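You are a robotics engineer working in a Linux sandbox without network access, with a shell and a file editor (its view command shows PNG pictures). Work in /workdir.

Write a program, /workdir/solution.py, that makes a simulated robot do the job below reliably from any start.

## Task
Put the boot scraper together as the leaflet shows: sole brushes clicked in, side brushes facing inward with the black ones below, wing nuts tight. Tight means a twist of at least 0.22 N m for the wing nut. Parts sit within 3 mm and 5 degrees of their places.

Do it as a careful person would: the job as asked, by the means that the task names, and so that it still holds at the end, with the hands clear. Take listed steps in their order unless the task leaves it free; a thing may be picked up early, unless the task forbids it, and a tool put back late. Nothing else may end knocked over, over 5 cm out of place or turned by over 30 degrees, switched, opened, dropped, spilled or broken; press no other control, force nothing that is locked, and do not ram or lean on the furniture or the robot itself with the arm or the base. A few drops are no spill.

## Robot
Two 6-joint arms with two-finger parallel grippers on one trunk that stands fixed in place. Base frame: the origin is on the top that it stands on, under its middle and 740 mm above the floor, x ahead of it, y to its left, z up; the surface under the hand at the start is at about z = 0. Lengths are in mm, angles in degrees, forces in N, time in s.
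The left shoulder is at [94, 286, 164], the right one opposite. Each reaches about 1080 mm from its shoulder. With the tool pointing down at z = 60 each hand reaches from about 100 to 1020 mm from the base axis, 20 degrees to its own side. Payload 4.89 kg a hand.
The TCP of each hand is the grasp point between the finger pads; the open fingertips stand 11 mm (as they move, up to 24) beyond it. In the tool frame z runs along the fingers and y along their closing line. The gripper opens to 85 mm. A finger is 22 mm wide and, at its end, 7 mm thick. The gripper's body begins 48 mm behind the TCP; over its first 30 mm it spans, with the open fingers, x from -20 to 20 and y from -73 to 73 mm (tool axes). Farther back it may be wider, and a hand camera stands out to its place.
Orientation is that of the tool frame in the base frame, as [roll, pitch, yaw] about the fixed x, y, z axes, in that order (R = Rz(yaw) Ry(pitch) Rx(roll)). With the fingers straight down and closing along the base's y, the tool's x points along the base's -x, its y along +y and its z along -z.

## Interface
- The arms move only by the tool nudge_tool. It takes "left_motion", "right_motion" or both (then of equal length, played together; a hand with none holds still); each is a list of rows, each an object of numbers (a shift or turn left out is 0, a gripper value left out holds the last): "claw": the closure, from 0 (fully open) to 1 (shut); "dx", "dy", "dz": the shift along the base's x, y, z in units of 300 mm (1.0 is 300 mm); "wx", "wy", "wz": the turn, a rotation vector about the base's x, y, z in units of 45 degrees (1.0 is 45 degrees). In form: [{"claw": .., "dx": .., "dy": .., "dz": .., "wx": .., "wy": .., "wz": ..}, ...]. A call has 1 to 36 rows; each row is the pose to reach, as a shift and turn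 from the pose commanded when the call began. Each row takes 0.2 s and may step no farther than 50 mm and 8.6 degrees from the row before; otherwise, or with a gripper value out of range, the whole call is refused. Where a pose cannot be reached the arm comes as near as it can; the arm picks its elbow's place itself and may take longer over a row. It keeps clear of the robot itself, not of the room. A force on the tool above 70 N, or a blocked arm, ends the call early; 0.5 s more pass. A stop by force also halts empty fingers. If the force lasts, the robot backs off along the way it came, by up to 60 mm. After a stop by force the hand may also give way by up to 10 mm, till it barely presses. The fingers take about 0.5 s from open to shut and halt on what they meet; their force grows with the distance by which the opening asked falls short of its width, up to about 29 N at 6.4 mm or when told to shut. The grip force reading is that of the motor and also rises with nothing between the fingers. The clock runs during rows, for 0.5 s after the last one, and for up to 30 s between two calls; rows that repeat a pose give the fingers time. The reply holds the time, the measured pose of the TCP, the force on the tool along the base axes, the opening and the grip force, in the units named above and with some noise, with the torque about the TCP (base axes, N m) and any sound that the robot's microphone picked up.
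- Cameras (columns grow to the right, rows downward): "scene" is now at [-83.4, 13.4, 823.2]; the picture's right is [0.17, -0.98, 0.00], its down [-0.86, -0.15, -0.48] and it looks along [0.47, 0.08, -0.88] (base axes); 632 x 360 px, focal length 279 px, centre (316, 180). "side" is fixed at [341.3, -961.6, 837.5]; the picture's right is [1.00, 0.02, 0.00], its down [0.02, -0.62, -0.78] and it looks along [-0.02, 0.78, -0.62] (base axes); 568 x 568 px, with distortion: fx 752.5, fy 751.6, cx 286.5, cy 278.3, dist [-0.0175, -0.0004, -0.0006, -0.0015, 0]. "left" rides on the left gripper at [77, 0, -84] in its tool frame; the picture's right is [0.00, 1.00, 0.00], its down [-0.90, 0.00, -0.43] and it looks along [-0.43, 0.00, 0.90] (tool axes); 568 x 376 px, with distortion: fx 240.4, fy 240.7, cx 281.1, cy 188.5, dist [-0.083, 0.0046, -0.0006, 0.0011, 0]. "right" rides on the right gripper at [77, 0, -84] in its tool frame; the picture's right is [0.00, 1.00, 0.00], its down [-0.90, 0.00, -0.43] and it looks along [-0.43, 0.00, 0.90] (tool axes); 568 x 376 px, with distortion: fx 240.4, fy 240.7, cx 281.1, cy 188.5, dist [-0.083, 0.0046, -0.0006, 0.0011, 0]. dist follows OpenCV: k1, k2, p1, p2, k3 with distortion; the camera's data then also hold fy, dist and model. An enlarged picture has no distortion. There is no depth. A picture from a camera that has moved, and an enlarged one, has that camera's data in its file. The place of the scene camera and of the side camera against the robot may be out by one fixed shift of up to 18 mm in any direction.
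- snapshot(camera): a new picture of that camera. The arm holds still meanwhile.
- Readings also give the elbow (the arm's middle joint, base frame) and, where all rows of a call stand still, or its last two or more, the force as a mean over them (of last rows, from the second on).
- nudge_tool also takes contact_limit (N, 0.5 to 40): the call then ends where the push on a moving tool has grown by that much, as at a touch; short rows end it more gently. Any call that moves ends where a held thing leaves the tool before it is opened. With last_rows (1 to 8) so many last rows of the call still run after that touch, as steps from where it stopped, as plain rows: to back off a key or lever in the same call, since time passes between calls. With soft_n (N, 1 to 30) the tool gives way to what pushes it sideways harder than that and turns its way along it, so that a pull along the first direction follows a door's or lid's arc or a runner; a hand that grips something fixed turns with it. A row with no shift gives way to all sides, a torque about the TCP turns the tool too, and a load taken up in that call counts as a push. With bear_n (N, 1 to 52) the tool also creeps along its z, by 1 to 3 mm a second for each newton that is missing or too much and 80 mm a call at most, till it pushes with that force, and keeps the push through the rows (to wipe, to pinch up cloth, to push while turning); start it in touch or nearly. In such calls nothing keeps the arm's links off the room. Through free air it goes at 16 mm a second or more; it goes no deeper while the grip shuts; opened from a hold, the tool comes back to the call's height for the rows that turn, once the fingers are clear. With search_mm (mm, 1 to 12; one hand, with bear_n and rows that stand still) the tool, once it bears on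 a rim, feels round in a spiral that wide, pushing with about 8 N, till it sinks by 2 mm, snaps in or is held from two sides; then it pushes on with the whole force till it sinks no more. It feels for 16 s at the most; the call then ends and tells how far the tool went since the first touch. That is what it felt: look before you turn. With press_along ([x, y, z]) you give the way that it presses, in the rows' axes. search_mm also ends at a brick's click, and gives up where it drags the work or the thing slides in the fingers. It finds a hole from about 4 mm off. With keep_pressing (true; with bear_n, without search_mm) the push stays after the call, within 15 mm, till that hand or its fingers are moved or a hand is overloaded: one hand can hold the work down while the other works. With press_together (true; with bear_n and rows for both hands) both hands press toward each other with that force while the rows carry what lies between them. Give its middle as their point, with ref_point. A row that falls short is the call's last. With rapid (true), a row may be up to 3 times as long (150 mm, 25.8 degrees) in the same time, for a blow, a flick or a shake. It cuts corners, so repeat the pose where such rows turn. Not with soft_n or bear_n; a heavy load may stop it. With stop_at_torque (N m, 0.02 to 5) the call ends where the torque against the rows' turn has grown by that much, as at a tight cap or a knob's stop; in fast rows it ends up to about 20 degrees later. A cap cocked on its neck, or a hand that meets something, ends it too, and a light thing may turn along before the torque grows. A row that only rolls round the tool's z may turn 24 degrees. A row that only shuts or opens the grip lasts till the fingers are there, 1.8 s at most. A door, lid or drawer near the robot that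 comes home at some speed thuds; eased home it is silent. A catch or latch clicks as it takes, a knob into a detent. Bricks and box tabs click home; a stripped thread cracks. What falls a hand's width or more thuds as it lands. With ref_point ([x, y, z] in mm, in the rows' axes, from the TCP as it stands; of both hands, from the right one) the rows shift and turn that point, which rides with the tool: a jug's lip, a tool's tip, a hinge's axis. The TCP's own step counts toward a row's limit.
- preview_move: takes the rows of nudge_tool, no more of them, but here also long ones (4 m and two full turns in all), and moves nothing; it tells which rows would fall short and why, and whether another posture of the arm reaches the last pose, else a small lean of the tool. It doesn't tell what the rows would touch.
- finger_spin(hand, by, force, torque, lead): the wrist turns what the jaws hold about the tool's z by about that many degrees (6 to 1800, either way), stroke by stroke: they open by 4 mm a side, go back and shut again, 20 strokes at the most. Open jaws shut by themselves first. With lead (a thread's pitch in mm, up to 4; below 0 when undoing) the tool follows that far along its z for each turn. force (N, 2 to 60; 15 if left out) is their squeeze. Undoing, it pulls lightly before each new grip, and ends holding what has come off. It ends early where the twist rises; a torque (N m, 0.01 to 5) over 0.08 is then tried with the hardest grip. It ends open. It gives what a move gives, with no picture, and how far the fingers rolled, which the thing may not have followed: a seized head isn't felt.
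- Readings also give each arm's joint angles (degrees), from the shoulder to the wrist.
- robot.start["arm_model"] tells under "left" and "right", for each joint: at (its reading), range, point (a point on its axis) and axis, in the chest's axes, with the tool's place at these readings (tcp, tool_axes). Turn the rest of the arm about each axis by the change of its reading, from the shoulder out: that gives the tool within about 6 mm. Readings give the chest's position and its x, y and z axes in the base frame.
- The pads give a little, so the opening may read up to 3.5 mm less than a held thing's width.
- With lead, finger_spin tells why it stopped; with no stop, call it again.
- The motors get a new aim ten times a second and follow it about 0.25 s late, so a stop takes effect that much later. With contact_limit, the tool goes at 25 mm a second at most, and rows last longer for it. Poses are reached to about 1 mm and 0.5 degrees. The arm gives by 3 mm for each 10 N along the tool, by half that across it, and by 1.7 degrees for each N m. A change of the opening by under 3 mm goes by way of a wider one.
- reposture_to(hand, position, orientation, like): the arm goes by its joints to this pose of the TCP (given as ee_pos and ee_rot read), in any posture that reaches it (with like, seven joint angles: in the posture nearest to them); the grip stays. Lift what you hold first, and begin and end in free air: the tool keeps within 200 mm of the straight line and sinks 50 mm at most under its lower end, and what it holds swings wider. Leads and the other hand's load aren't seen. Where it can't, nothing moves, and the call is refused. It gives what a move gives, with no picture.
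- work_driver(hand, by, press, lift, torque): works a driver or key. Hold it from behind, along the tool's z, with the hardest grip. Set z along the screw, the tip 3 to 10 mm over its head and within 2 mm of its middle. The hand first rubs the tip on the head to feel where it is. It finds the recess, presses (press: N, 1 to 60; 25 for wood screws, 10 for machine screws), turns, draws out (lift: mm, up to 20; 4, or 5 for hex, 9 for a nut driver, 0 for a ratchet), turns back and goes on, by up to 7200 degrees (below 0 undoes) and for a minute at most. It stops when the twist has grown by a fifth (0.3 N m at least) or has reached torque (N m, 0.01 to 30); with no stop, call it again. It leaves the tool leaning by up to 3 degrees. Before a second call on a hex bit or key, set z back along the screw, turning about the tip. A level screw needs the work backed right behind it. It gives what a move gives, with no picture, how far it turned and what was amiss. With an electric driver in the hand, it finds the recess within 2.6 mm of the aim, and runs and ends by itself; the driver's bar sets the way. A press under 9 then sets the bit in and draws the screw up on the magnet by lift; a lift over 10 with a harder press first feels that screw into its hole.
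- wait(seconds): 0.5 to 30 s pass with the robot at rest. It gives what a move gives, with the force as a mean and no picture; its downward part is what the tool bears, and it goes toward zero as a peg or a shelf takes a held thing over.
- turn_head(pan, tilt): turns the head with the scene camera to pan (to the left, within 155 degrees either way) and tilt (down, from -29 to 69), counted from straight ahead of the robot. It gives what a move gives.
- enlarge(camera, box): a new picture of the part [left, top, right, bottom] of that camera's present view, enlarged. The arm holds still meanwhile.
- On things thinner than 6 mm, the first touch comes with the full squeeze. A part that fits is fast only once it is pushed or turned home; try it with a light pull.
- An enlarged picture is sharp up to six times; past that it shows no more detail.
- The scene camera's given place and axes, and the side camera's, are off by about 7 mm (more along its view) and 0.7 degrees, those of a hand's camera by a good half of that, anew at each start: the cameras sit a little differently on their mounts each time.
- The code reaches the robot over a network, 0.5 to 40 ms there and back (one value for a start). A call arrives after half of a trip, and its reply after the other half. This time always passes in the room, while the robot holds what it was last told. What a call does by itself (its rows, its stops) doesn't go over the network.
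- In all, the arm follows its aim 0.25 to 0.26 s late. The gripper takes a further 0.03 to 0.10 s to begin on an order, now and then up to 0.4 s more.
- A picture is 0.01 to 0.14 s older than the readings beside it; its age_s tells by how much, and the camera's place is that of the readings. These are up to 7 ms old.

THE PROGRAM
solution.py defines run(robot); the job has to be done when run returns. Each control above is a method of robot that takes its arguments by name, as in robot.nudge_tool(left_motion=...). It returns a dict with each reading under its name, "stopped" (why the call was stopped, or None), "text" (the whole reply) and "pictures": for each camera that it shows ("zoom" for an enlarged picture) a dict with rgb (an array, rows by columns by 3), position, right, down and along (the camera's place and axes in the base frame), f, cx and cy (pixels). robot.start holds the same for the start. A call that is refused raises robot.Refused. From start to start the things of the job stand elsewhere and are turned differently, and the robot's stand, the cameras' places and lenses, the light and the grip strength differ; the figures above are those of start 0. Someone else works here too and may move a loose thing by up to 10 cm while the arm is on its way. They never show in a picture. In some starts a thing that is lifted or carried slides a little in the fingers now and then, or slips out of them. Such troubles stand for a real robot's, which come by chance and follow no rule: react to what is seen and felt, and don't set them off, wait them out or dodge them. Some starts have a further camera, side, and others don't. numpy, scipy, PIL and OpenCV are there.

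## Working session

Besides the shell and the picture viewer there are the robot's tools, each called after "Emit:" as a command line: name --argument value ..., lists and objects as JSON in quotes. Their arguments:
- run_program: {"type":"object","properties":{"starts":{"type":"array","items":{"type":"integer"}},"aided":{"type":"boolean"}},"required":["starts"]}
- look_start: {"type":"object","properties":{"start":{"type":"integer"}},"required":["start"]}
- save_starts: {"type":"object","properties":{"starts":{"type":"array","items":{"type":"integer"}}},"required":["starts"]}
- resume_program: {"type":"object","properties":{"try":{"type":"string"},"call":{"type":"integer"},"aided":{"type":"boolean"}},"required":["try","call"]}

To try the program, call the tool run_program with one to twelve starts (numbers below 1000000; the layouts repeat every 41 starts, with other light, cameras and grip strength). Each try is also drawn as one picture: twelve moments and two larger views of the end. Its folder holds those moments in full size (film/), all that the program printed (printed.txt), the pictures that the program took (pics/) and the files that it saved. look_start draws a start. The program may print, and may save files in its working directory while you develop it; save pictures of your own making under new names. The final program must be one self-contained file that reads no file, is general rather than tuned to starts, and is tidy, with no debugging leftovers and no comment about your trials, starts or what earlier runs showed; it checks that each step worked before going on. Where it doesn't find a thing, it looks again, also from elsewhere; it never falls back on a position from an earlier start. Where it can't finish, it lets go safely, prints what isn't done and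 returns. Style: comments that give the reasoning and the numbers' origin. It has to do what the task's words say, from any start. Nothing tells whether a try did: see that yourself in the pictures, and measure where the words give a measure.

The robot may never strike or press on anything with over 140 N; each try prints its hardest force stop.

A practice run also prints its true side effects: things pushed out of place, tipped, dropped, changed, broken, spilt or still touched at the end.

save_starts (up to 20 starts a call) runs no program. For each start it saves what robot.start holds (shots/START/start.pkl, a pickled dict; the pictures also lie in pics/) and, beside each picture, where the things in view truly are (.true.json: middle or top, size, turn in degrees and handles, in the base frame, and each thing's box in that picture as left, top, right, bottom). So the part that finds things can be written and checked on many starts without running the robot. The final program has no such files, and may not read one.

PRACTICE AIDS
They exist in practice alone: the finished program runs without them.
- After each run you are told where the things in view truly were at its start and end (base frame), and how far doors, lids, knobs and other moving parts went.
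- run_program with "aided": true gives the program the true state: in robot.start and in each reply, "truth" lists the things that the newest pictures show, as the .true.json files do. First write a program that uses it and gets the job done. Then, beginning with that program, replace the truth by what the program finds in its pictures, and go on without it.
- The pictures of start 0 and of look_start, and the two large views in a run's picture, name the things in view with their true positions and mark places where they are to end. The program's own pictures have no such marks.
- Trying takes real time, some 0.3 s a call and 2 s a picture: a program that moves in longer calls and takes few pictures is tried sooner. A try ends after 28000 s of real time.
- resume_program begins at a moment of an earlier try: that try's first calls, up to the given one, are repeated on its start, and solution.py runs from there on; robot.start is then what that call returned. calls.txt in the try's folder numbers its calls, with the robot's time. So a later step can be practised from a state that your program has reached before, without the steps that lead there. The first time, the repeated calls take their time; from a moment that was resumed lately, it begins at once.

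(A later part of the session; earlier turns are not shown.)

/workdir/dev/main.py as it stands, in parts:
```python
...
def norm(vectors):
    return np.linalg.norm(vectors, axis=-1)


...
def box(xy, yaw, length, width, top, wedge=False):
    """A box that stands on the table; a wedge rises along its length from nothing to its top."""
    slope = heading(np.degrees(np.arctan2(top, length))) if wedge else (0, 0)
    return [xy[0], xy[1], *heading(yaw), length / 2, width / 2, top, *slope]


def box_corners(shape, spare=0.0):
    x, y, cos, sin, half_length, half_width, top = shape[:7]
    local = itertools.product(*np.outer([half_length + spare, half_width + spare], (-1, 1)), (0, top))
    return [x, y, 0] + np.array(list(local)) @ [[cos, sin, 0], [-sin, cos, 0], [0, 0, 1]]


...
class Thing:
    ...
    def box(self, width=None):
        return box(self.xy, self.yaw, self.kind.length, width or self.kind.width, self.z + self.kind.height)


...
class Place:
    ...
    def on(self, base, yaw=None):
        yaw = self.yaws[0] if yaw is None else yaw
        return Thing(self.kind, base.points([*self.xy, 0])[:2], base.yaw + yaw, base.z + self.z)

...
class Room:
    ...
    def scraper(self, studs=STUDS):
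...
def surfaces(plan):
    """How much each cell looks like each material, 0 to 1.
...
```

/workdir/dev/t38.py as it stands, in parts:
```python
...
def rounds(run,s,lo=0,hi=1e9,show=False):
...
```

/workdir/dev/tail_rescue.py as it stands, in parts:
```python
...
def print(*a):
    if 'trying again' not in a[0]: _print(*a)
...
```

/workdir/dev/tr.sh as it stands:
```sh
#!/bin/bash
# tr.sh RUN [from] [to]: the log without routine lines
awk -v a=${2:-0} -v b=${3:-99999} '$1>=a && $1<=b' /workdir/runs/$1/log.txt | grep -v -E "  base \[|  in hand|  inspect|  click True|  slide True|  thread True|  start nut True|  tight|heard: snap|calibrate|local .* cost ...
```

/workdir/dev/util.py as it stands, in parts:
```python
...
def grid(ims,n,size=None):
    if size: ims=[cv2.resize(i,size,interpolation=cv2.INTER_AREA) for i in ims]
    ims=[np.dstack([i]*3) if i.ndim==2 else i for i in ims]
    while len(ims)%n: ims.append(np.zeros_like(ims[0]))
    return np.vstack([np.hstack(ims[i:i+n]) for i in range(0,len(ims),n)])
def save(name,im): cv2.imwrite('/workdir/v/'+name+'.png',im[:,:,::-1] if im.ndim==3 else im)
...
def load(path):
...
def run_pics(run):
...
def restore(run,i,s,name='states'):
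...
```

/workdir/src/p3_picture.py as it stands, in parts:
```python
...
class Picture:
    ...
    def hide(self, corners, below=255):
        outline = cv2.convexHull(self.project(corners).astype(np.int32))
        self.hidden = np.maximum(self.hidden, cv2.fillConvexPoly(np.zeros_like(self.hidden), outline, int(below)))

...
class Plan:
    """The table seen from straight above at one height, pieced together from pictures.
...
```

View /workdir/v/a.png

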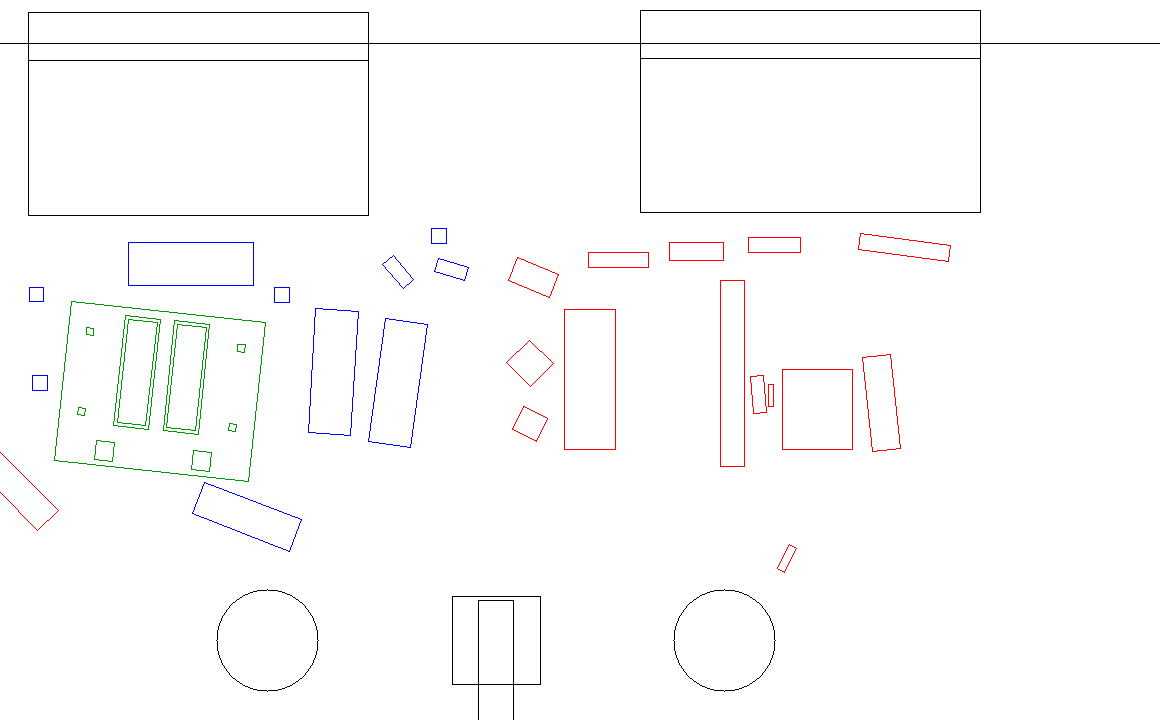

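```bash
cd /workdir/dev; cat t32.py; cat t38.py; python3 t32.py 026_start136 772 779
```

```text
from util import *; import main as M, sys
P=run_pics(sys.argv[1]); a,b=int(sys.argv[2]),int(sys.argv[3])
L=[p for p in P if a<=p.n<=b][:8]
print([(p.n,p.tag) for p in L])
save('a',grid([drawn(p) for p in L],int(sys.argv[4]) if len(sys.argv)>4 else 2,(568,376)))
from util import *; import main as M, sys, time
np.set_printoptions(precision=1,suppress=True,linewidth=200)
def nm(k): return ('E.' if k is M.BAR_ON_END else 'U.' if k in M.UPSIDE_DOWN.values() else 'L.' if k.tipped_from else '')+k.name
def brief(p): return '%s%s (%.0f %.0f z%.0f y%.0f) %.2f'%('*'*p.astray,nm(p.kind)[:8],*p.xy,p.z,p.yaw,p.score)
def rounds(run,s,lo=0,hi=1e9,show=False):
    R=pickle.load(open(f'/workdir/runs/{run}/rounds.pkl','rb')); P=[p for p in run_pics(run) if p.tag=='look_round']
    for i,d in enumerate(R):
        if not lo<=d['n']<=hi: continue
        end=R[i+1]['n'] if i+1<len(R) else 1e9
        L=[p for p in P if d['n']<p.n<=end]
        if not L: continue
        room,H,_=restore(run,i,s,'rounds'); a=L[0].arg; kind=list(M.KIT)[int(a[3])]
        on=M.box_distance(M.on_table(a[:2]),room.scraper())<a[2]; t0=time.process_time()
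        F=M.find_astray(room,kind,L,a[:2],a[2],range(0,103 if on else 43,6))
        T={tuple(t['centre']):t for p in L for t in p.meta['truth'] if getattr(M,NAMES.get(t['name'],'UP')) is kind and M.norm(np.array(t['centre'][:2])-a[:2])<a[2]+10}
        print(d['n'],a[:3],[brief(f) for f in F],'| T',[(np.round(t['centre']).astype(int).tolist(),t.get('tilt',0)) for t in T.values()],'%.1fs'%(time.process_time()-t0))
if __name__=='__main__':
    rounds(sys.argv[1],int(sys.argv[1].split('start')[1]),int(sys.argv[2]),int(sys.argv[3]))
[(773, 'look_round'), (775, 'look_round'), (777, 'look_round'), (779, 'look_round')]
```

View /workdir/v/a.png

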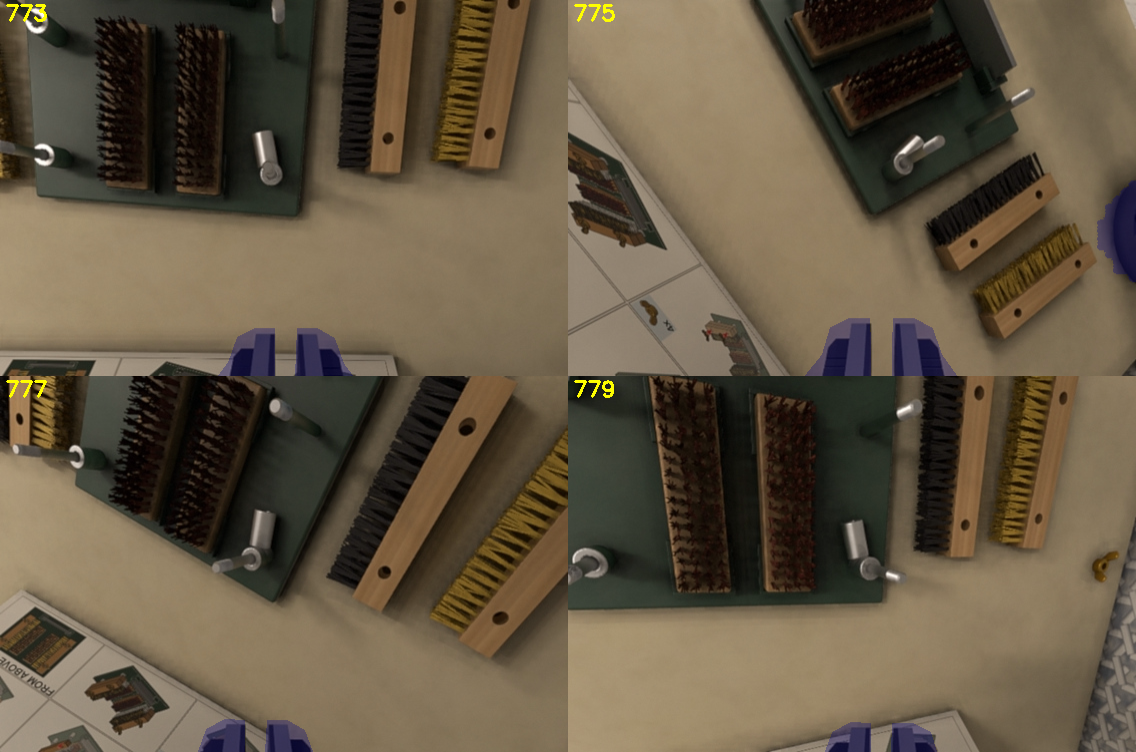

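```bash
cd /workdir/dev; cat > t52.py <<'E'
from util import *; import main as M, itertools, time, pickle, copy
np.set_printoptions(precision=2,suppress=True,linewidth=200)
run='026_start136'
R=pickle.load(open(f'/workdir/runs/{run}/rounds.pkl','rb'))
i=[k for k,r in enumerate(R) if r['n']==771][0]
room,H,d=restore(run,i,136,'rounds')
L=[p for p in run_pics(run) if 772<=p.n<=779]
print([t for t in L[0].meta['truth'] if 'sleeve' in t['name']])
c=np.array([336.,161]); ims=[]
for z in (25,29):
  for p in L:
    p=copy.copy(p)
    for shape in room.scraper(): p.hide(M.box_corners(shape,1),shape[6]-8)
    for place in room.filled:
        if place.kind is M.SLEEVE: p.hide(M.box_corners(place.on(room.base).box(),3))
    plan=M.Plan([p],c-40,c+40,z,1.5); s=M.surfaces(plan)
    ims.append(cv2.resize(np.uint8(np.dstack([s['grey']*plan.seen,s['grey']*plan.seen,~plan.seen])*255),(280,280),interpolation=0))
save('a',grid(ims,4))
E
python3 t52.py; sed -n 1,139p ../src/p3_picture.py
```

```text
[{'name': 'spacer sleeve', 'centre': [336.0, 161.0, 21.0], 'size': [18.0, 18.0, 28.0], 'yaw': 100.0, 'tilt': 90, 'foot_top_z': [10.0, 33.0]}, {'name': 'spacer sleeve', 'centre': [344.0, -23.0, 27.0], 'size': [18.0, 18.0, 28.0], 'yaw': -166.0, 'tilt': 0, 'foot_top_z': [13.0, 41.0]}, {'name': 'spacer sleeve', 'centre': [244.0, -16.0, 27.0], 'size': [18.0, 18.0, 28.0], 'yaw': 42.0, 'tilt': 0, 'foot_top_z': [13.0, 41.0]}, {'name': 'spacer sleeve', 'centre': [358.0, 167.0, 27.0], 'size': [18.0, 18.0, 28.0], 'yaw': 163.0, 'tilt': 0, 'foot_top_z': [13.0, 41.0]}]


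# ---------------------------------------------------------------- pictures

class Camera:
    """What is learnt about a hand camera: how it sits off its given place, and its colour cast."""

    def __init__(self):
        self.mount = np.zeros(6)  # shift and turn, in the camera's own axes
        self.table_tint = None


class Picture:
    def __init__(self, data, camera):
        self.rgb = np.asarray(data["rgb"])
        self.camera = camera
        self.given_place = np.array(data["position"], float)
        self.given_axes = np.array([data["right"], data["down"], data["along"]], float).T
        self.focal = np.array([data["f"], data.get("fy") or data["f"]], float)
        self.centre = np.array([data["cx"], data["cy"]], float)
        self.distortion = np.array(data["dist"], float) if "dist" in data else np.zeros(5)
        self.hidden = np.zeros(self.rgb.shape[:2], np.uint8)  # up to which height each pixel is blocked

    @property
    def place(self):
        return self.given_place + self.given_axes @ self.camera.mount[:3]

    @property
    def axes(self):
        return self.given_axes @ rotation(self.camera.mount[3:])

    def project(self, points):
        """Pixels of points; those behind or far beside the camera get a pixel far outside."""
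        local = (np.asarray(points, float) - self.place) @ self.axes
        depth = np.maximum(local[..., 2], 1e-3)
        x, y = local[..., 0] / depth, local[..., 1] / depth
        k1, k2, p1, p2, _ = self.distortion
        r2 = np.minimum(x * x + y * y, 4.0)
        gain = 1 + k1 * r2 + k2 * r2 * r2
        pixels = np.stack([x * gain + 2 * p1 * x * y + p2 * (r2 + 2 * x * x),
                           y * gain + 2 * p2 * x * y + p1 * (r2 + 2 * y * y)], -1)
        return np.clip(pixels * self.focal + self.centre, -1e4, 1e4)

    def shows(self, points):
        column, row = np.moveaxis(np.round(self.project(points)).astype(int), -1, 0)
        rows, columns = self.hidden.shape
        inside = (column > 1) & (column < columns - 2) & (row > 1) & (row < rows - 2)
        hidden = self.hidden[np.clip(row, 0, rows - 1), np.clip(column, 0, columns - 1)]
        return inside & (hidden <= np.maximum(points[..., 2], 0))

    def pixel_size(self, point):
        return ((point - self.place) @ self.axes[:, 2]) / self.focal[0]

    def rays(self, pixels):
        lens = np.array([[self.focal[0], 0, self.centre[0]], [0, self.focal[1], self.centre[1]], [0, 0, 1]])
        flat = cv2.undistortPoints(np.reshape(pixels, (-1, 1, 2)).astype(float), lens, self.distortion)[:, 0]
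        rays = np.c_[flat, np.ones(len(flat))] @ self.axes.T
        return (rays / norm(rays)[:, None]).reshape(*np.shape(pixels)[:-1], 3)

    def hide_spheres(self, centres, radii):
        rows, columns = self.hidden.shape
        coarse = np.stack(np.meshgrid(np.linspace(0, columns, 72), np.linspace(0, rows, 48)), -1)
        views = centres - self.place
        hit = self.rays(coarse) @ views.T > np.sqrt(np.maximum(norm(views) ** 2 - radii ** 2, 1))
        self.hidden |= 255 * cv2.resize(hit.any(-1).astype(np.uint8), (columns, rows))

    def hide(self, corners, below=255):
        outline = cv2.convexHull(self.project(corners).astype(np.int32))
        self.hidden = np.maximum(self.hidden, cv2.fillConvexPoly(np.zeros_like(self.hidden), outline, int(below)))

    def sample(self, points, blur=0.0):
        """Colours at a grid of points, smoothed over so many pixels."""
        image = self.rgb.astype(np.float32)
        if blur > 0.3:
            image = cv2.GaussianBlur(image, (0, 0), blur)
        return cv2.remap(image, self.project(points).astype(np.float32), None, cv2.INTER_LINEAR,
                         borderMode=cv2.BORDER_REPLICATE)


def tints(rgb):
    """Red and blue against green, and green itself, as logarithms: shade changes only the last."""
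    log = np.log(np.asarray(rgb, np.float32) + 2)
    return np.stack([log[..., 0] - log[..., 1], log[..., 2] - log[..., 1], log[..., 1]], -1)


def learn_table_tint(picture):
    """Table and paper are the two big smooth surfaces in view, and the table is the yellower."""
    tint = tints(cv2.GaussianBlur(picture.rgb.astype(np.float32), (0, 0), 1.5))
    slope = np.hypot(*np.gradient(tint[..., 2]))
    smooth = tint[(cv2.blur(slope, (7, 7)) < 0.008) & (tint[..., 2] > np.log(40))]
    counts, reds, blues = np.histogram2d(smooth[:, 0], smooth[:, 1], 120, [[-0.6, 0.6]] * 2)
    counts = ndimage.gaussian_filter(counts, 1.5)
    peaks = np.argwhere((counts == ndimage.maximum_filter(counts, 7)) & (counts > 0.4 * counts.max()))
    red, blue = peaks[np.argmin(peaks[:, 1])]
    table = smooth[norm(smooth[:, :2] - [reds[red] + 0.005, blues[blue] + 0.005]) < 0.04]
    picture.camera.table_tint = np.median(table, 0)


class Plan:
    """The table seen from straight above at one height, pieced together from pictures.

    Columns run along x and rows along y. Each cell comes from the picture that sees it most
    steeply and sharply, and holds its tints less those of the bare table.
    """

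    def __init__(self, pictures, low, high, z, cell):
        self.low, self.cell = np.asarray(low, float), cell
        self.xy = np.stack(np.meshgrid(np.arange(low[0], high[0], cell), np.arange(low[1], high[1], cell)), -1)
        points = on_table(self.xy) + z * UP
        self.tint = np.zeros(points.shape, np.float32)
        best, glare = np.zeros(points.shape[:2]), np.zeros(points.shape[:2], bool)
        for picture in pictures:
            rays = picture.place - points
            worth = picture.shows(points) * (rays[..., 2] / norm(rays)) ** 3 * picture.focal[0] / rays[..., 2]
            rgb = picture.sample(points, max(0.5 * cell * worth.max(), 0.7))
            better = worth > best
            self.tint[better] = tints(rgb[better]) - picture.camera.table_tint
            best[better], glare[better] = worth[better], rgb[better][:, 0] > 250
        self.seen = best > 0
        self.glare = self.opened(glare & (self.tint[..., 1] > -0.05), 24)  # overexposed table turns white

    def opened(self, mask, narrowest):
        square = np.ones((int(narrowest / self.cell) | 1,) * 2, np.uint8)
        return cv2.morphologyEx(mask.astype(np.uint8), cv2.MORPH_OPEN, square) > 0

    def patches(self, mask, narrowest, least_area):
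        """The cells' places for each connected patch of a mask, without thin bits and small ones."""
        labels, count = ndimage.label(self.opened(mask & self.seen, narrowest))
        patches = [self.xy[labels == i + 1] for i in range(count)]
        return [patch for patch in patches if len(patch) * self.cell ** 2 > least_area]


def table_corner(pictures):
    """The far and the left edge of the table, as far as the pictures show bare table."""
    plan = Plan(pictures, (0, -700), (1100, 1200), 0, 4.0)
    patches = plan.patches((norm(plan.tint[..., :2]) < 0.055) & (plan.tint[..., 2] > -1.2), 20, 5000)
    if not patches:
        raise Trouble("the table is not in view")
    return np.percentile(np.concatenate(patches), 99.7, axis=0)
```

View /workdir/v/a.png

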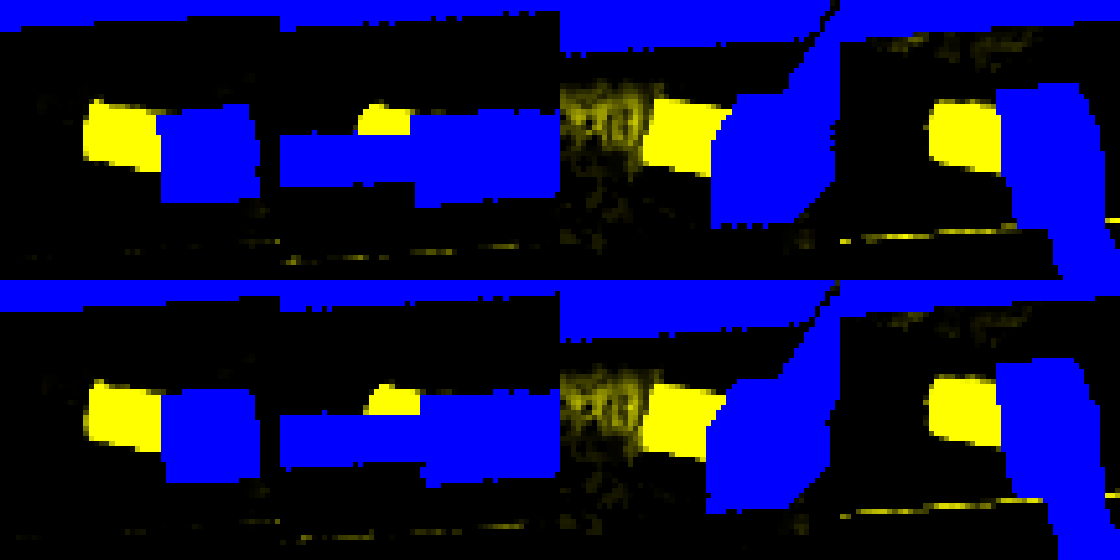

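```bash
cd /workdir/dev; python3 t38.py 026_start136 700 790; W=190 ./tr.sh 026_start136 600 775 | grep -v FITTED
```

```text
726 [539.3 206.6  45. ] [] | T [] 0.3s
736 [539.3 206.6 120. ] [] | T [] 0.6s
744 [285.2  75.6 170. ] ['*L.sleeve (330 160 z11 y126) 0.75', '*sleeve (259 173 z66 y0) 0.51', '*sleeve (204 17 z44 y0) 0.47'] | T [([336, 161, 21], 90), ([344, -23, 27], 0), ([244, -16, 27], 0), ([358, 167, 27], 0)] 11.0s
763 [386.7 177.9  45. ] ['*sleeve (360 165 z66 y0) 0.52', '*sleeve (339 160 z6 y0) 0.46'] | T [([336, 161, 21], 90), ([358, 167, 27], 0)] 2.1s
771 [386.7 177.9 120. ] ['*sleeve (331 159 z6 y0) 0.78', '*L.sleeve (360 164 z78 y74) 0.49', '*L.sleeve (265 172 z81 y94) 0.40'] | T [([336, 161, 21], 90), ([358, 167, 27], 0)] 6.9s
779 [285.2  75.6 170. ] ['*sleeve (330 157 z6 y0) 0.76', '*sleeve (255 170 z66 y0) 0.51', '*L.sleeve (343 -23 z79 y26) 0.45'] | T [([336, 161, 21], 90), ([344, -23, 27], 0), ([244, -16, 27], 0), ([358, 167, 27], 0)] 10.0s
 604 1118 round [360.7 164.8] 120 ['*sleeve (332 160 z6 y0) 0.50 t-e [3.9 1.3] dz 1.0 yaw 0.0 tilt 90']
 612 1134 round [285.2 75.6] 170 ['*sleeve (330 158 z6 y0) 0.54 t-e [6.3 3.4] dz 1.0 yaw 0.0 tilt 90', '*L.sleeve (342 -22 z78 y41) 0.51 true-est [ 1.2 -1.8] dz -60.0 yaw -27.0 tilt 0']
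 622 1161 known ['*sleeve (372 -41 z0 y0) 0.65']
 622 1161 CLOSE *sleeve (372 -41 z0 y0) 0.65
 630 1171 round [372.4 -40.8] 45 []
 630 1171 T look_closely : the sleeve is not where it seemed to be
 630 1171 search sleeve [372.4 -40.8]
 638 1184 round [372.4 -40.8] 120 []
 647 1201 round [285.2 75.6] 170 ['*sleeve (330 157 z6 y0) 0.52 t-e [6.3 4.4] dz 1.0 yaw 0.0 tilt 90', '*sleeve (257 171 z66 y0) 0.50 true-est [ 79.2 -10.5] dz -59.0 yaw 0.0 tilt 90']
 672 1252 known ['*sleeve (540 283 z0 y0) 0.55']
 672 1252 CLOSE *sleeve (540 283 z0 y0) 0.55
 683 1276 round [540. 282.8] 45 []
 683 1276 T look_closely : the sleeve is not where it seemed to be
 683 1276 search sleeve [540. 282.8]
 691 1288 round [540. 282.8] 120 []
 700 1304 round [285.2 75.6] 170 ['*sleeve (329 159 z6 y0) 0.52 t-e [6.8 2.1] dz 1.0 yaw 0.0 tilt 90', '*sleeve (256 171 z66 y0) 0.49 true-est [ 80.5 -10.1] dz -59.0 yaw 0.0 tilt 90']
 726 1354 known ['*sleeve (539 207 z0 y0) 0.57']
 726 1354 CLOSE *sleeve (539 207 z0 y0) 0.57
 736 1372 round [539.3 206.6] 45 []
 736 1372 T look_closely : the sleeve is not where it seemed to be
 736 1372 search sleeve [539.3 206.6]
 744 1382 round [539.3 206.6] 120 []
 752 1392 round [285.2 75.6] 170 ['*L.sleeve (330 160 z11 y126) 0.52 t-e [-2.3 -5.3] dz 0.8 yaw -26.0 tilt 90', '*sleeve (258 173 z66 y0) 0.50 true-est [ 77.6 -11.6] dz -59.0 yaw 0.0 tilt 90
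 763 1422 known ['*sleeve (387 178 z0 y0) 0.66']
 763 1422 CLOSE *sleeve (387 178 z0 y0) 0.66
 771 1434 round [386.7 177.9] 45 []
 771 1434 T look_closely : the sleeve is not where it seemed to be
 771 1434 search sleeve [386.7 177.9]
```

```bash
cd /workdir/dev; W=200 ./tr.sh 026_start136 470 606
```

```text
 495 878 FITTED sleeve (np.float64(95.0), np.float64(65.0))
 495 878 PICK left sleeve (483 456 z0 y0) 1.00 o 36 cost 24
 512 925 PUT sleeve (445 81 z0 y45) 1.00
 512 925 PICK right sleeve (445 81 z0 y45) 1.00 o 36 cost 0
 525 951 DROP B sleeve [221.8 142.6 179.2 -0.3 0.3 29.5]
 528 955 T fit : the sleeve has slipped out of the fingers
 528 955 search sleeve [221.8 142.5]
 536 964 round [221.8 142.5] 120 ['*sleeve (325 159 z6 y0) 0.75 t-e [8.8 2.1] dz 1.0 yaw 0.0 tilt 90', '*sleeve (257 175 z66 y0) 0.49 true-est [ 77.1 -14.2] dz -59.0 yaw 0.0 tilt 90']
 536 964 known ['*sleeve (325 159 z6 y0) 0.75']
 536 964 CLOSE *sleeve (325 159 z6 y0) 0.75
 544 980 round [325.2 158.9] 45 ['*sleeve (331 159 z8 y0) 0.67 t-e [3. 1.5] dz -0.7 yaw 0.0 tilt 90', '*L.sleeve (354 162 z78 y144) 0.58 true-est [-0.5 -6.6] dz -60.0 yaw 11.9 tilt 0']
 544 980 PICK left *sleeve (331 159 z8 y0) 0.67 o 36 cost 94.77
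 550 1004 T pick_up : the fingers did not close on the sleeve
 552 1009 search sleeve [331. 159.5]
 560 1016 round [331. 159.5] 120 ['*L.sleeve (355 162 z78 y158) 0.59 t-e [-0.9 -6. ] dz -60.0 yaw 5.5 tilt 0', '*sleeve (331 158 z6 y0) 0.52 true-est [5.1 2.9] dz 1.0 yaw 0.0 tilt 90']
 569 1034 round [285.2 75.6] 170 ['*sleeve (330 157 z6 y0) 0.52 t-e [5.8 4.1] dz 1.0 yaw 0.0 tilt 90', '*sleeve (255 170 z66 y0) 0.50 true-est [80.7 -9.3] dz -59.0 yaw 0.0 tilt 90']
 578 1062 known ['*sleeve (385 167 z0 y0) 0.62']
 578 1062 CLOSE *sleeve (385 167 z0 y0) 0.62
 586 1072 round [385.5 166.6] 45 ['*L.sleeve (360 164 z78 y66) 0.49 t-e [1.7 3.4] dz -60.0 yaw -83.3 tilt 0']
 586 1072 PICK right *L.sleeve (360 164 z78 y66) 0.49 o 34 cost -95.43
 594 1102 T pick_up : what the fingers hold does not come up like a sleeve
 596 1105 search sleeve [360.7 164.8]
 604 1118 round [360.7 164.8] 120 ['*sleeve (332 160 z6 y0) 0.50 t-e [3.9 1.3] dz 1.0 yaw 0.0 tilt 90']
```

```bash
cd /workdir; awk '$1>=544 && $1<=552' runs/026_start136/all.txt | sed -E 's/ +/ /g' | cut -c1-250; echo; grep -n -A22 "PULL" runs/026_start167/all.txt | sed -E 's/ +/ /g' | cut -c1-230 | head -70
```

```text
 544 980 round [325.2 158.9] 45 ['*sleeve (331 159 z8 y0) 0.67 true-est [3. 1.5] dz -0.7 yaw 0.0 tilt 90', '*L.sleeve (354 162 z78 y144) 0.58 true-est [-0.5 -6.6] dz -60.0 yaw 11.9 tilt 0']
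 544 980 PICK left *sleeve (331 159 z8 y0) 0.67 local [ 0. 0. 43.3 0. 0. 0. ] open 36 cost 94.77
 545 991.9 r r15 [308.4, -316.8, 622.2] [179.8, -0.4, 180.0] F [-0.5, -0.7, 0.1] M [-0.03, 0.02, -0.03] w 0.2 
 546 994.6 l r11 [329.5, 158.6, 183.4] [179.7, -0.4, -179.7] F [0.0, 0.5, -0.2] M [-0.01, -0.01, -0.02] w 36.3 
 547 999.7 l r14 {'contact_limit': 7.0} [332.3, 160.8, 80.9] [180.0, 0.2, 179.7] F [0.1, 0.2, 0.0] M [0.01, 0.01, -0.02] w 36.3 
 548 1000.4 l r1 [331.1, 160.1, 82.5] [180.0, 0.2, 179.7] F [0.0, 0.1, 0.6] M [0.0, 0.04, 0.04] w 36.3 
 549 1002.8 l r8 {'contact_limit': 4} [330.2, 159.3, 50.8] [180.0, 0.1, -179.7] F [1.0, -0.1, 0.5] M [0.02, 0.02, 0.0] w 36.3 
 550 1003.8 l r1 [330.5, 158.4, 53.5] [-179.8, 0.2, -179.8] F [-1.2, -3.2, 7.9] M [-0.07, 0.0, 0.0] w 0.2 
 550 1004 TROUBLE in pick_up : the fingers did not close on the sleeve
 551 1005.4 l r1 [330.4, 158.5, 53.8] [-179.8, 0.2, -179.8] F [0.3, -0.3, 1.4] M [-0.01, -0.01, 0.02] w 8.0 
 552 1008.6 l r13 [331.0, 162.1, 176.0] [-179.8, 0.2, -179.8] F [-0.4, -0.2, 0.0] M [-0.01, 0.03, -0.01] w 8.0 
 552 1009 search sleeve [331. 159.5]

24: 72 67 PULL [308.4 378.1]
25- 72 67 PICK left black si (276 556 z0 y178) 0.83 local [ 0. -3.2 31.1 15. 0. 0. ] open 71 cost 33.63
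26- 73 87.5 l r11 [275.4, 559.5, 180.7] [164.8, -0.1, -1.8] F [0.3, -0.8, -0.3] M [0.02, -0.01, -0.03] w 71.2 
27- 74 91.7 l r13 {'contact_limit': 7.0} [276.1, 559.2, 100.5] [165.1, 0.2, -2.0] F [0.1, 0.1, 0.4] M [0.01, 0.01, 0.0] w 71.2 
28- 75 92 inspect [0.6 2.8] 0.20 true-est [1. 0.9] dz 0.0 yaw -0.4 tilt 0
29- 76 94.7 l r9 {'contact_limit': 7.0} [275.3, 562.0, 61.3] [165.0, 0.2, -1.5] F [0.1, 0.8, -0.2] M [-0.02, -0.01, -0.03] w 71.2 
30- 77 97.2 l r8 {'contact_limit': 7.0} [276.8, 561.4, 31.1] [165.2, -0.2, -1.5] F [0.3, -0.5, -0.1] M [0.06, -0.05, 0.0] w 71.2 
31- 78 97.9 l r1 [276.5, 562.2, 30.9] [165.2, -0.2, -1.5] F [0.7, -0.2, 1.1] M [0.0, -0.01, -0.03] w 71.2 
32- 79 99.3 l r1 [276.3, 562.2, 30.9] [164.7, 0.0, -1.5] F [0.2, -0.5, 1.0] M [0.0, -0.02, -0.01] w 56.3 
33- 80 100.6 l r4 {'contact_limit': 12} [276.0, 562.0, 39.2] [164.6, 0.0, -1.5] F [1.0, -0.1, -0.8] M [0.03, 0.0, 0.0] w 56.3 
34- 81 104.2 l r14 [277.1, 561.6, 178.6] [164.6, 0.0, -1.5] F [0.7, -0.5, -0.8] M [-0.02, 0.02, 0.0] w 56.3 
35- 82 109.2 l r13 [303.8, 332.4, 202.0] [-179.7, -7.7, -91.1] F [0.2, -0.6, -1.8] M [0.02, 0.0, -0.01] w 56.3 
36- 83 112.3 l r12 [169.1, 80.3, 179.2] [179.9, 0.0, -179.6] F [-1.0, 0.2, -0.1] M [0.02, 0.03, 0.01] w 56.3 
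37- 84 118.7 l r18 {'contact_limit': 4} [169.7, 81.0, 46.3] [179.9, 0.0, 179.9] F [0.3, -0.5, -1.7] M [0.0, -0.02, 0.0] w 56.3 
38- 85 121.2 l r36 {'contact_limit': 3} [170.6, 80.8, 36.6] [179.9, 0.0, 179.9] F [0.3, 0.0, -0.1] M [0.06, 0.0, -0.02] w 56.3 stopped in row 10 (left hand): the force on the tool changed by as much as was asked; the commanded pos
39- 86 122.1 l r2 {'bear_n': 5, 'press_along': [0, 0, -1]} [170.6, 80.8, 36.5] [179.8, 0.0, 179.9] F [0.3, 0.2, 2.5] M [0.06, 0.02, 0.02] w 56.3 
40- 87 123.6 l r1 [170.5, 80.8, 36.5] [179.9, 0.0, 179.9] F [0.2, 0.5, 0.3] M [0.01, 0.0, 0.01] w 65.1 
41- 88 125.6 l r7 [170.9, 80.5, 54.7] [179.9, 0.0, 179.9] F [0.3, 0.1, 0.1] M [0.02, 0.0, 0.02] w 65.1 
42- 89 128.7 l r13 [170.2, 81.3, 181.0] [179.9, 0.1, 179.9] F [1.2, -0.4, -0.3] M [-0.01, -0.01, 0.0] w 65.1 
43- 89 129 PUT *black si (170 81 z0 y0) 1.00
44- 89 129 pulled [308.4 378.1]
45- 89 129 CLOSE *black si (170 81 z0 y0) 1.00
46- 90 129.8 l r2 [226.8, 81.7, 179.9] [-179.6, -13.4, 179.8] F [0.4, 0.0, 0.4] M [0.01, 0.05, -0.01] w 65.1 
--
51: 97 136 PULL [308.4 378.1]
52- 98 145.3 l r13 [391.3, 476.5, 179.1] [-179.8, -0.4, 149.7] F [-0.1, 0.0, 0.8] M [0.0, 0.02, 0.01] w 65.1 
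53- 102 145 base [-0. -0.4] 0.03 true-est [0.6 0.3] dz -0.5 yaw -0.5 tilt 0
54- 103 147.3 l r1 [370.1, 473.6, 180.4] [179.7, 0.2, 150.3] F [-0.7, 0.2, 0.0] M [-0.03, 0.01, -0.01] w 29.6 
55- 104 150.3 l r9 {'contact_limit': 7.0} [370.9, 476.8, 130.7] [-179.8, -0.1, 149.8] F [-0.5, 0.1, 0.6] M [-0.02, 0.01, 0.0] w 29.6 
56- 105 151.0 l r1 [369.4, 475.8, 129.8] [-179.8, -0.1, 149.8] F [0.0, 0.9, -0.8] M [0.02, -0.02, -0.01] w 29.6 
57- 106 154.2 l r10 {'contact_limit': 7.0} [370.7, 474.4, 76.8] [179.8, 0.2, 150.3] F [-0.6, 0.6, -0.8] M [0.0, 0.02, 0.0] w 29.6 
58- 107 154.9 l r1 [369.3, 474.8, 76.8] [179.8, 0.2, 150.3] F [1.0, 0.8, 0.4] M [0.02, -0.01, 0.03] w 29.6 
59- 108 155.9 l r1 [368.8, 476.0, 75.9] [179.9, -0.4, 150.3] F [-1.8, 1.8, -0.9] M [0.0, 0.05, -0.06] w 7.7 
60- 109 159.3 l r19 [376.9, 490.6, 73.7] [-179.5, -0.3, 150.3] F [0.4, -0.3, 0.4] M [0.1, 0.01, 0.01] w 7.7 stopped in row 15 (left hand): the force on the tool passed its limit at 70 N (the readings are from after the 
61- 109 159 ! [] stopped in row 15 (left hand): the force on the tool passed its limit at 70 N (the readings are from after the stop); the commanded pose is now the measured one
62- 110 160.2 l r1 [376.9, 490.6, 73.7] [-179.5, -0.3, 150.3] F [0.2, 0.1, 0.8] M [0.03, 0.0, -0.01] w 30.3 
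63- 111 163.1 l r12 [377.5, 489.3, 180.3] [-179.6, -0.3, 150.3] F [1.0, -1.1, 0.6] M [0.01, -0.02, -0.03] w 30.3 
64- 115 163 base [-0. 0.1] 0.33 true-est [0.5 0.6] dz -0.5 yaw 0.2 tilt 0
65- 115 163 pulled [316.5 392.4]
66: 115 163 PULL [316.5 392.4]
67- 119 163 base [0. 0.1] 0.01 true-est [0.5 0.6] dz -0.5 yaw 0.2 tilt 0
68- 120 168.1 l r1 [376.8, 490.8, 180.2] [-179.8, -0.2, 149.7] F [-0.7, -0.4, -0.2] M [-0.01, -0.05, -0.01] w 30.3 
69- 121 171.1 l r9 {'contact_limit': 7.0} [377.1, 491.4, 129.6] [179.9, 0.0, 150.3] F [0.7, -0.2, 0.1] M [-0.01, 0.01, 0.03] w 30.3 
70- 122 174.4 l r10 {'contact_limit': 7.0} [376.7, 490.2, 76.7] [-180.0, 0.0, 149.8] F [0.0, -0.7, -0.1] M [-0.05, -0.02, 0.01] w 30.3 
71- 123 175.7 l r1 [376.8, 490.5, 76.8] [179.9, 0.0, 149.8] F [0.5, 2.0, 0.3] M [0.11, -0.07, -0.01] w 7.5 
72- 124 178.2 l r13 [380.1, 496.4, 75.4] [-179.5, 0.0, 149.7] F [0.0, 0.0, -0.3] M [0.01, -0.03, -0.06] w 7.5 stopped in row 10 (left hand): the force on the tool passed its limit at 70 N (the readings are from after the 
73- 124 178 ! [] stopped in row 10 (left hand): the force on the tool passed its limit at 70 N (the readings are from after the stop); the commanded pose is now the measured one
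74- 125 179.1 l r1 [380.1, 496.4, 75.4] [-179.5, 0.0, 149.7] F [0.4, -0.2, -0.2] M [0.03, 0.04, 0.01] w 30.2 
75- 126 182.0 l r12 [380.3, 495.4, 181.5] [-179.6, 0.0, 149.7] F [-0.4, 0.0, 0.4] M [-0.02, 0.01, 0.0] w 30.2 
76- 130 182 base [-0.1 -0.2] 0.11 true-est [ 0.3 -0.1] dz -0.5 yaw 0.1 tilt 0
77- 130 182 pulled [319.7 398.1]
78: 130 182 PULL [319.7 398.1]
79- 134 182 base [ 0. -0.1] -0.02 true-est [ 0.2 -0.1] dz -0.5 yaw 0.1 tilt 0
80- 135 187.1 l r1 [381.1, 496.7, 179.2] [-179.5, 0.0, 149.7] F [0.4, 0.2, -0.4] M [0.0, -0.01, -0.03] w 30.2 
81- 136 190.1 l r9 {'contact_limit': 7.0} [379.2, 496.4, 130.1] [179.9, -0.2, 150.3] F [0.2, -0.5, 0.2] M [-0.01, -0.02, -0.01] w 30.2 
82- 137 193.3 l r10 {'contact_limit': 7.0} [379.4, 497.0, 75.1] [179.9, -0.2, 150.3] F [-0.3, -0.2, 0.2] M [-0.02, 0.01, -0.02] w 30.2 
83- 138 194.0 l r1 [379.2, 497.0, 76.3] [179.7, 0.5, 149.8] F [0.1, 0.9, 0.4] M [0.01, -0.01, -0.02] w 30.2 
84- 139 194.8 l r1 [379.6, 496.0, 76.0] [-179.8, 0.2, 149.8] F [-0.2, -0.6, -0.6] M [-0.02, -0.01, -0.01] w 30.2 
85- 140 195.7 l r1 [380.0, 496.4, 76.1] [179.8, -0.2, 149.8] F [0.6, 2.0, -0.3] M [0.04, -0.05, 0.02] w 7.6 
86- 141 198.8 l r13 [388.8, 510.7, 74.7] [-179.4, -0.3, 149.7] F [-9.7, -16.6, -6.5] M [0.18, 0.07, 0.05] w 7.6 
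87- 142 200.2 l r1 [388.7, 510.6, 74.7] [-179.5, -0.3, 149.7] F [-0.6, -0.6, 0.3] M [0.02, 0.06, 0.0] w 30.2 
88- 143 203.1 l r12 [392.3, 514.8, 183.0] [-180.0, 0.0, 149.7] F [1.0, -0.7, 0.4] M [0.03, 0.01, 0.02] w 30.2 
89- 147 203 base [-0.2 0.1] 0.16 true-est [0.7 0.7] dz -0.5 yaw -0.1 tilt 0
90- 147 203 pulled [328.3 412.3]
91- 147 203 PICK left sole bru (347 32 z0 y167) 0.96 local [ -0. 0. 28. -0. 0. 180.] open 52 cost 28.22
92- 148 208.1 l r11 [347.7, 31.5, 182.4] [179.7, 0.0, 167.4] F [-0.9, -0.2, -0.2] M [0.06, -0.03, -0.03] w 52.4 
93- 149 212.6 l r13 {'contact_limit': 7.0} [347.1, 33.4, 96.9] [-179.9, 0.0, 167.4] F [0.4, 0.5, -0.8] M [-0.02, 0.02, 0.01] w 52.4 
94- 150 213 inspect [-0.1 -3.5] 1.52 true-est [-0.3 0.4] dz 0.0 yaw 0.2 tilt 0
95- 151 214.9 l r7 {'contact_limit': 7.0} [348.2, 28.4, 68.3] [-179.6, 0.1, 168.9] F [0.2, -0.4, 0.5] M [0.01, 0.02, 0.04] w 52.4 
96- 152 215.7 l r1 [346.7, 29.1, 68.3] [-180.0, -0.2, 168.9] F [0.1, 0.3, -0.2] M [0.0, 0.01, -0.01] w 52.4 
```

```bash
cd /workdir; cp solution.py dev/solution_026.py; sed -n 106,111p runs/026_start167/calls.txt | cut -c1-400; cat > solution.py <<'E'
import numpy as np
def run(robot):
    d=np.array([8.1,14.6]); d/=np.linalg.norm(d)
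    def show(r): print(r['time_s'],r['left_ee_pos'],r['left_ee_rot'],r['left_wrist_force'],r['left_moment'],r['left_gripper_width'],r['stopped'])
    for i in range(9):
        rows=[dict(dx=d[0]*s/300,dy=d[1]*s/300,dz=s/18/300) for s in (2,4)]
        show(robot.nudge_tool(left_motion=rows))
E
```

```text
106 154.2 s nudge_tool
107 154.9 s nudge_tool
108 155.9 s nudge_tool
109 159.3 s nudge_tool
110 160.2 s nudge_tool
111 163.1 s nudge_tool
```

Emit:
resume_program --try "026_start167" --call 108

```text
start 167: the program ran to its end; ended at 167 s after 9 calls; force stops 1, the hardest at 70 N; side effects: bs base is still touched; picture: runs/027_start167/film.png
truly, at the start (base frame, mm): scraper base middle [309.0, 378.0, 50.0], turned -88.0 degrees; scraper bar middle [463.0, 461.0, 21.0], turned -72.0 degrees; stiff side brush middle [275.0, 558.0, 13.0], turned -92.0 degrees; soft side brush middle [364.0, 650.0, 13.0], turned -101.0 degrees; stiff side brush middle [383.0, 104.0, 13.0], turned -91.0 degrees; soft side brush middle [228.0, 185.0, 13.0], turned 85.0 degrees; spacer sleeve middle [255.0, 782.0, 14.0], turned 41.0 degrees; spacer sleeve middle [232.0, 717.0, 14.0], turned 131.0 degrees; spacer sleeve middle [361.0, 163.0, 14.0], turned 44.0 degrees; spacer sleeve middle [506.0, 95.0, 14.0], turned -9.0 degrees; sole brush middle [423.0, 776.0, 18.0], turned -68.0 degrees; sole brush middle [347.0, 29.0, 18.0], turned -101.0 degrees; wing nut middle [493.0, 581.0, 10.0], turned -108.0 degrees; wing nut middle [123.0, 612.0, 10.0], turned -24.0 degrees; wing nut middle [399.0, 214.0, 10.0], turned 106.0 degrees; wing nut middle [634.0, 100.0, 10.0], turned -83.0 degrees
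truly, at the end (base frame, mm): scraper base middle [319.0, 397.0, 50.0], turned -87.0 degrees; scraper bar middle [463.0, 461.0, 21.0], turned -72.0 degrees; stiff side brush middle [171.0, 77.0, 13.0], turned 89.0 degrees; soft side brush middle [364.0, 650.0, 13.0], turned -101.0 degrees; stiff side brush middle [383.0, 104.0, 13.0], turned -91.0 degrees; soft side brush middle [228.0, 185.0, 13.0], turned 85.0 degrees; spacer sleeve middle [255.0, 782.0, 14.0], turned 41.0 degrees; spacer sleeve middle [232.0, 717.0, 14.0], turned 131.0 degrees; spacer sleeve middle [361.0, 163.0, 14.0], turned 44.0 degrees; spacer sleeve middle [506.0, 95.0, 14.0], turned -9.0 degrees; sole brush middle [423.0, 776.0, 18.0], turned -68.0 degrees; sole brush middle [347.0, 29.0, 18.0], turned -101.0 degrees; wing nut middle [493.0, 581.0, 10.0], turned -108.0 degrees; wing nut middle [123.0, 612.0, 10.0], turned -24.0 degrees; wing nut middle [399.0, 214.0, 10.0], turned 106.0 degrees; wing nut middle [634.0, 100.0, 10.0], turned -83.0 degrees
159.4 [369.6, 476.0, 76.0] [-179.6, -0.2, 149.8] [-4.8, -12.8, 6.8] [-0.16, 0.03, -0.01] 7.7 None
160.4 [369.6, 476.1, 76.0] [-179.4, -0.2, 149.8] [-9.1, -23.1, 8.0] [-0.1, -0.03, 0.06] 7.7 None
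161.6 [371.1, 479.1, 75.3] [-179.6, -0.4, 149.8] [-0.7, 0.5, 1.1] [0.05, -0.06, -0.05] 7.7 stopped in row 2 (left hand): the force on the tool passed its limit at 70 N (the readings are from after the stop); the commanded pose is now the measured one
162.6 [371.1, 479.2, 75.2] [-179.5, -0.4, 149.8] [-5.7, -10.7, 3.2] [0.06, -0.09, -0.01] 7.7 None
163.5 [371.2, 479.2, 75.2] [-179.3, -0.4, 149.7] [-11.9, -22.7, 3.6] [0.23, -0.1, 0.04] 7.7 None
164.4 [373.1, 483.0, 74.5] [-179.4, -0.3, 149.7] [-15.0, -20.8, 4.6] [0.3, 0.04, 0.07] 7.7 None
165.3 [375.2, 487.6, 73.5] [-179.4, -0.4, 149.7] [-11.3, -18.3, 0.1] [0.19, 0.06, -0.01] 7.7 None
166.3 [377.0, 490.5, 73.4] [-179.3, -0.4, 149.7] [-10.8, -17.2, 0.1] [0.05, -0.32, -0.03] 7.7 None
167.2 [378.2, 494.9, 72.5] [-179.4, -0.4, 149.7] [-10.4, -16.6, -0.7] [0.17, -0.35, -0.03] 7.7 None
```

```bash
cd /workdir; cat > solution.py <<'E'
import numpy as np
def run(robot):
    d=np.array([8.1,14.6]); d/=np.linalg.norm(d)
    def show(r): print(r['time_s'],r['left_ee_pos'],r['left_ee_rot'],r['left_wrist_force'],r['left_moment'],r['left_gripper_width'],r['stopped'])
    show(robot.nudge_tool(left_motion=[dict(dx=0)]*4,bear_n=7,press_along=[0,0,1]))
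    for i in range(6):
        rows=[dict(dx=d[0]*s/300,dy=d[1]*s/300) for s in (1.5,3,4.5,6)]
        show(robot.nudge_tool(left_motion=rows,bear_n=7,press_along=[0,0,1]))
E
```

```text
(no output)
```

Emit:
resume_program --try "026_start167" --call 108

```text
start 167: the program ran to its end; ended at 168 s after 7 calls; force stops 0; side effects: bs base is still touched; picture: runs/028_start167/film.png
truly, at the start (base frame, mm): scraper base middle [309.0, 378.0, 50.0], turned -88.0 degrees; scraper bar middle [463.0, 461.0, 21.0], turned -72.0 degrees; stiff side brush middle [275.0, 558.0, 13.0], turned -92.0 degrees; soft side brush middle [364.0, 650.0, 13.0], turned -101.0 degrees; stiff side brush middle [383.0, 104.0, 13.0], turned -91.0 degrees; soft side brush middle [228.0, 185.0, 13.0], turned 85.0 degrees; spacer sleeve middle [255.0, 782.0, 14.0], turned 41.0 degrees; spacer sleeve middle [232.0, 717.0, 14.0], turned 131.0 degrees; spacer sleeve middle [361.0, 163.0, 14.0], turned 44.0 degrees; spacer sleeve middle [506.0, 95.0, 14.0], turned -9.0 degrees; sole brush middle [423.0, 776.0, 18.0], turned -68.0 degrees; sole brush middle [347.0, 29.0, 18.0], turned -101.0 degrees; wing nut middle [493.0, 581.0, 10.0], turned -108.0 degrees; wing nut middle [123.0, 612.0, 10.0], turned -24.0 degrees; wing nut middle [399.0, 214.0, 10.0], turned 106.0 degrees; wing nut middle [634.0, 100.0, 10.0], turned -83.0 degrees
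truly, at the end (base frame, mm): scraper base middle [323.0, 403.0, 50.0], turned -87.0 degrees; scraper bar middle [463.0, 461.0, 21.0], turned -72.0 degrees; stiff side brush middle [171.0, 77.0, 13.0], turned 89.0 degrees; soft side brush middle [364.0, 650.0, 13.0], turned -101.0 degrees; stiff side brush middle [383.0, 104.0, 13.0], turned -91.0 degrees; soft side brush middle [228.0, 185.0, 13.0], turned 85.0 degrees; spacer sleeve middle [255.0, 782.0, 14.0], turned 41.0 degrees; spacer sleeve middle [232.0, 717.0, 14.0], turned 131.0 degrees; spacer sleeve middle [361.0, 163.0, 14.0], turned 44.0 degrees; spacer sleeve middle [506.0, 95.0, 14.0], turned -9.0 degrees; sole brush middle [423.0, 776.0, 18.0], turned -68.0 degrees; sole brush middle [347.0, 29.0, 18.0], turned -101.0 degrees; wing nut middle [493.0, 581.0, 10.0], turned -108.0 degrees; wing nut middle [123.0, 612.0, 10.0], turned -24.0 degrees; wing nut middle [399.0, 214.0, 10.0], turned 106.0 degrees; wing nut middle [634.0, 100.0, 10.0], turned -83.0 degrees
159.8 [369.5, 475.7, 76.0] [179.8, -0.3, 149.9] [1.1, 0.2, -6.5] [0.02, -0.08, -0.04] 7.7 None
161.2 [369.6, 476.0, 76.1] [-179.6, -0.3, 149.8] [-4.5, -13.1, -3.1] [-0.1, 0.02, 0.06] 7.7 None
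162.5 [371.0, 480.2, 76.1] [-179.4, -0.5, 149.9] [-11.4, -16.4, -5.1] [-0.03, 0.0, -0.05] 7.7 None
163.8 [374.2, 485.4, 75.9] [-179.4, -0.4, 149.9] [-10.3, -16.9, -5.4] [-0.11, 0.12, 0.01] 7.7 None
165.2 [376.6, 490.5, 75.9] [-179.5, -0.5, 149.9] [-11.0, -16.6, -5.4] [-0.08, 0.01, -0.07] 7.7 None
166.5 [379.9, 496.4, 75.8] [-179.4, -0.4, 149.9] [-8.3, -12.5, -10.1] [-0.05, 0.0, 0.01] 7.7 None
167.8 [382.7, 501.0, 75.7] [-179.4, -0.4, 149.9] [-9.2, -17.5, -6.3] [-0.03, 0.05, 0.06] 7.7 None
```

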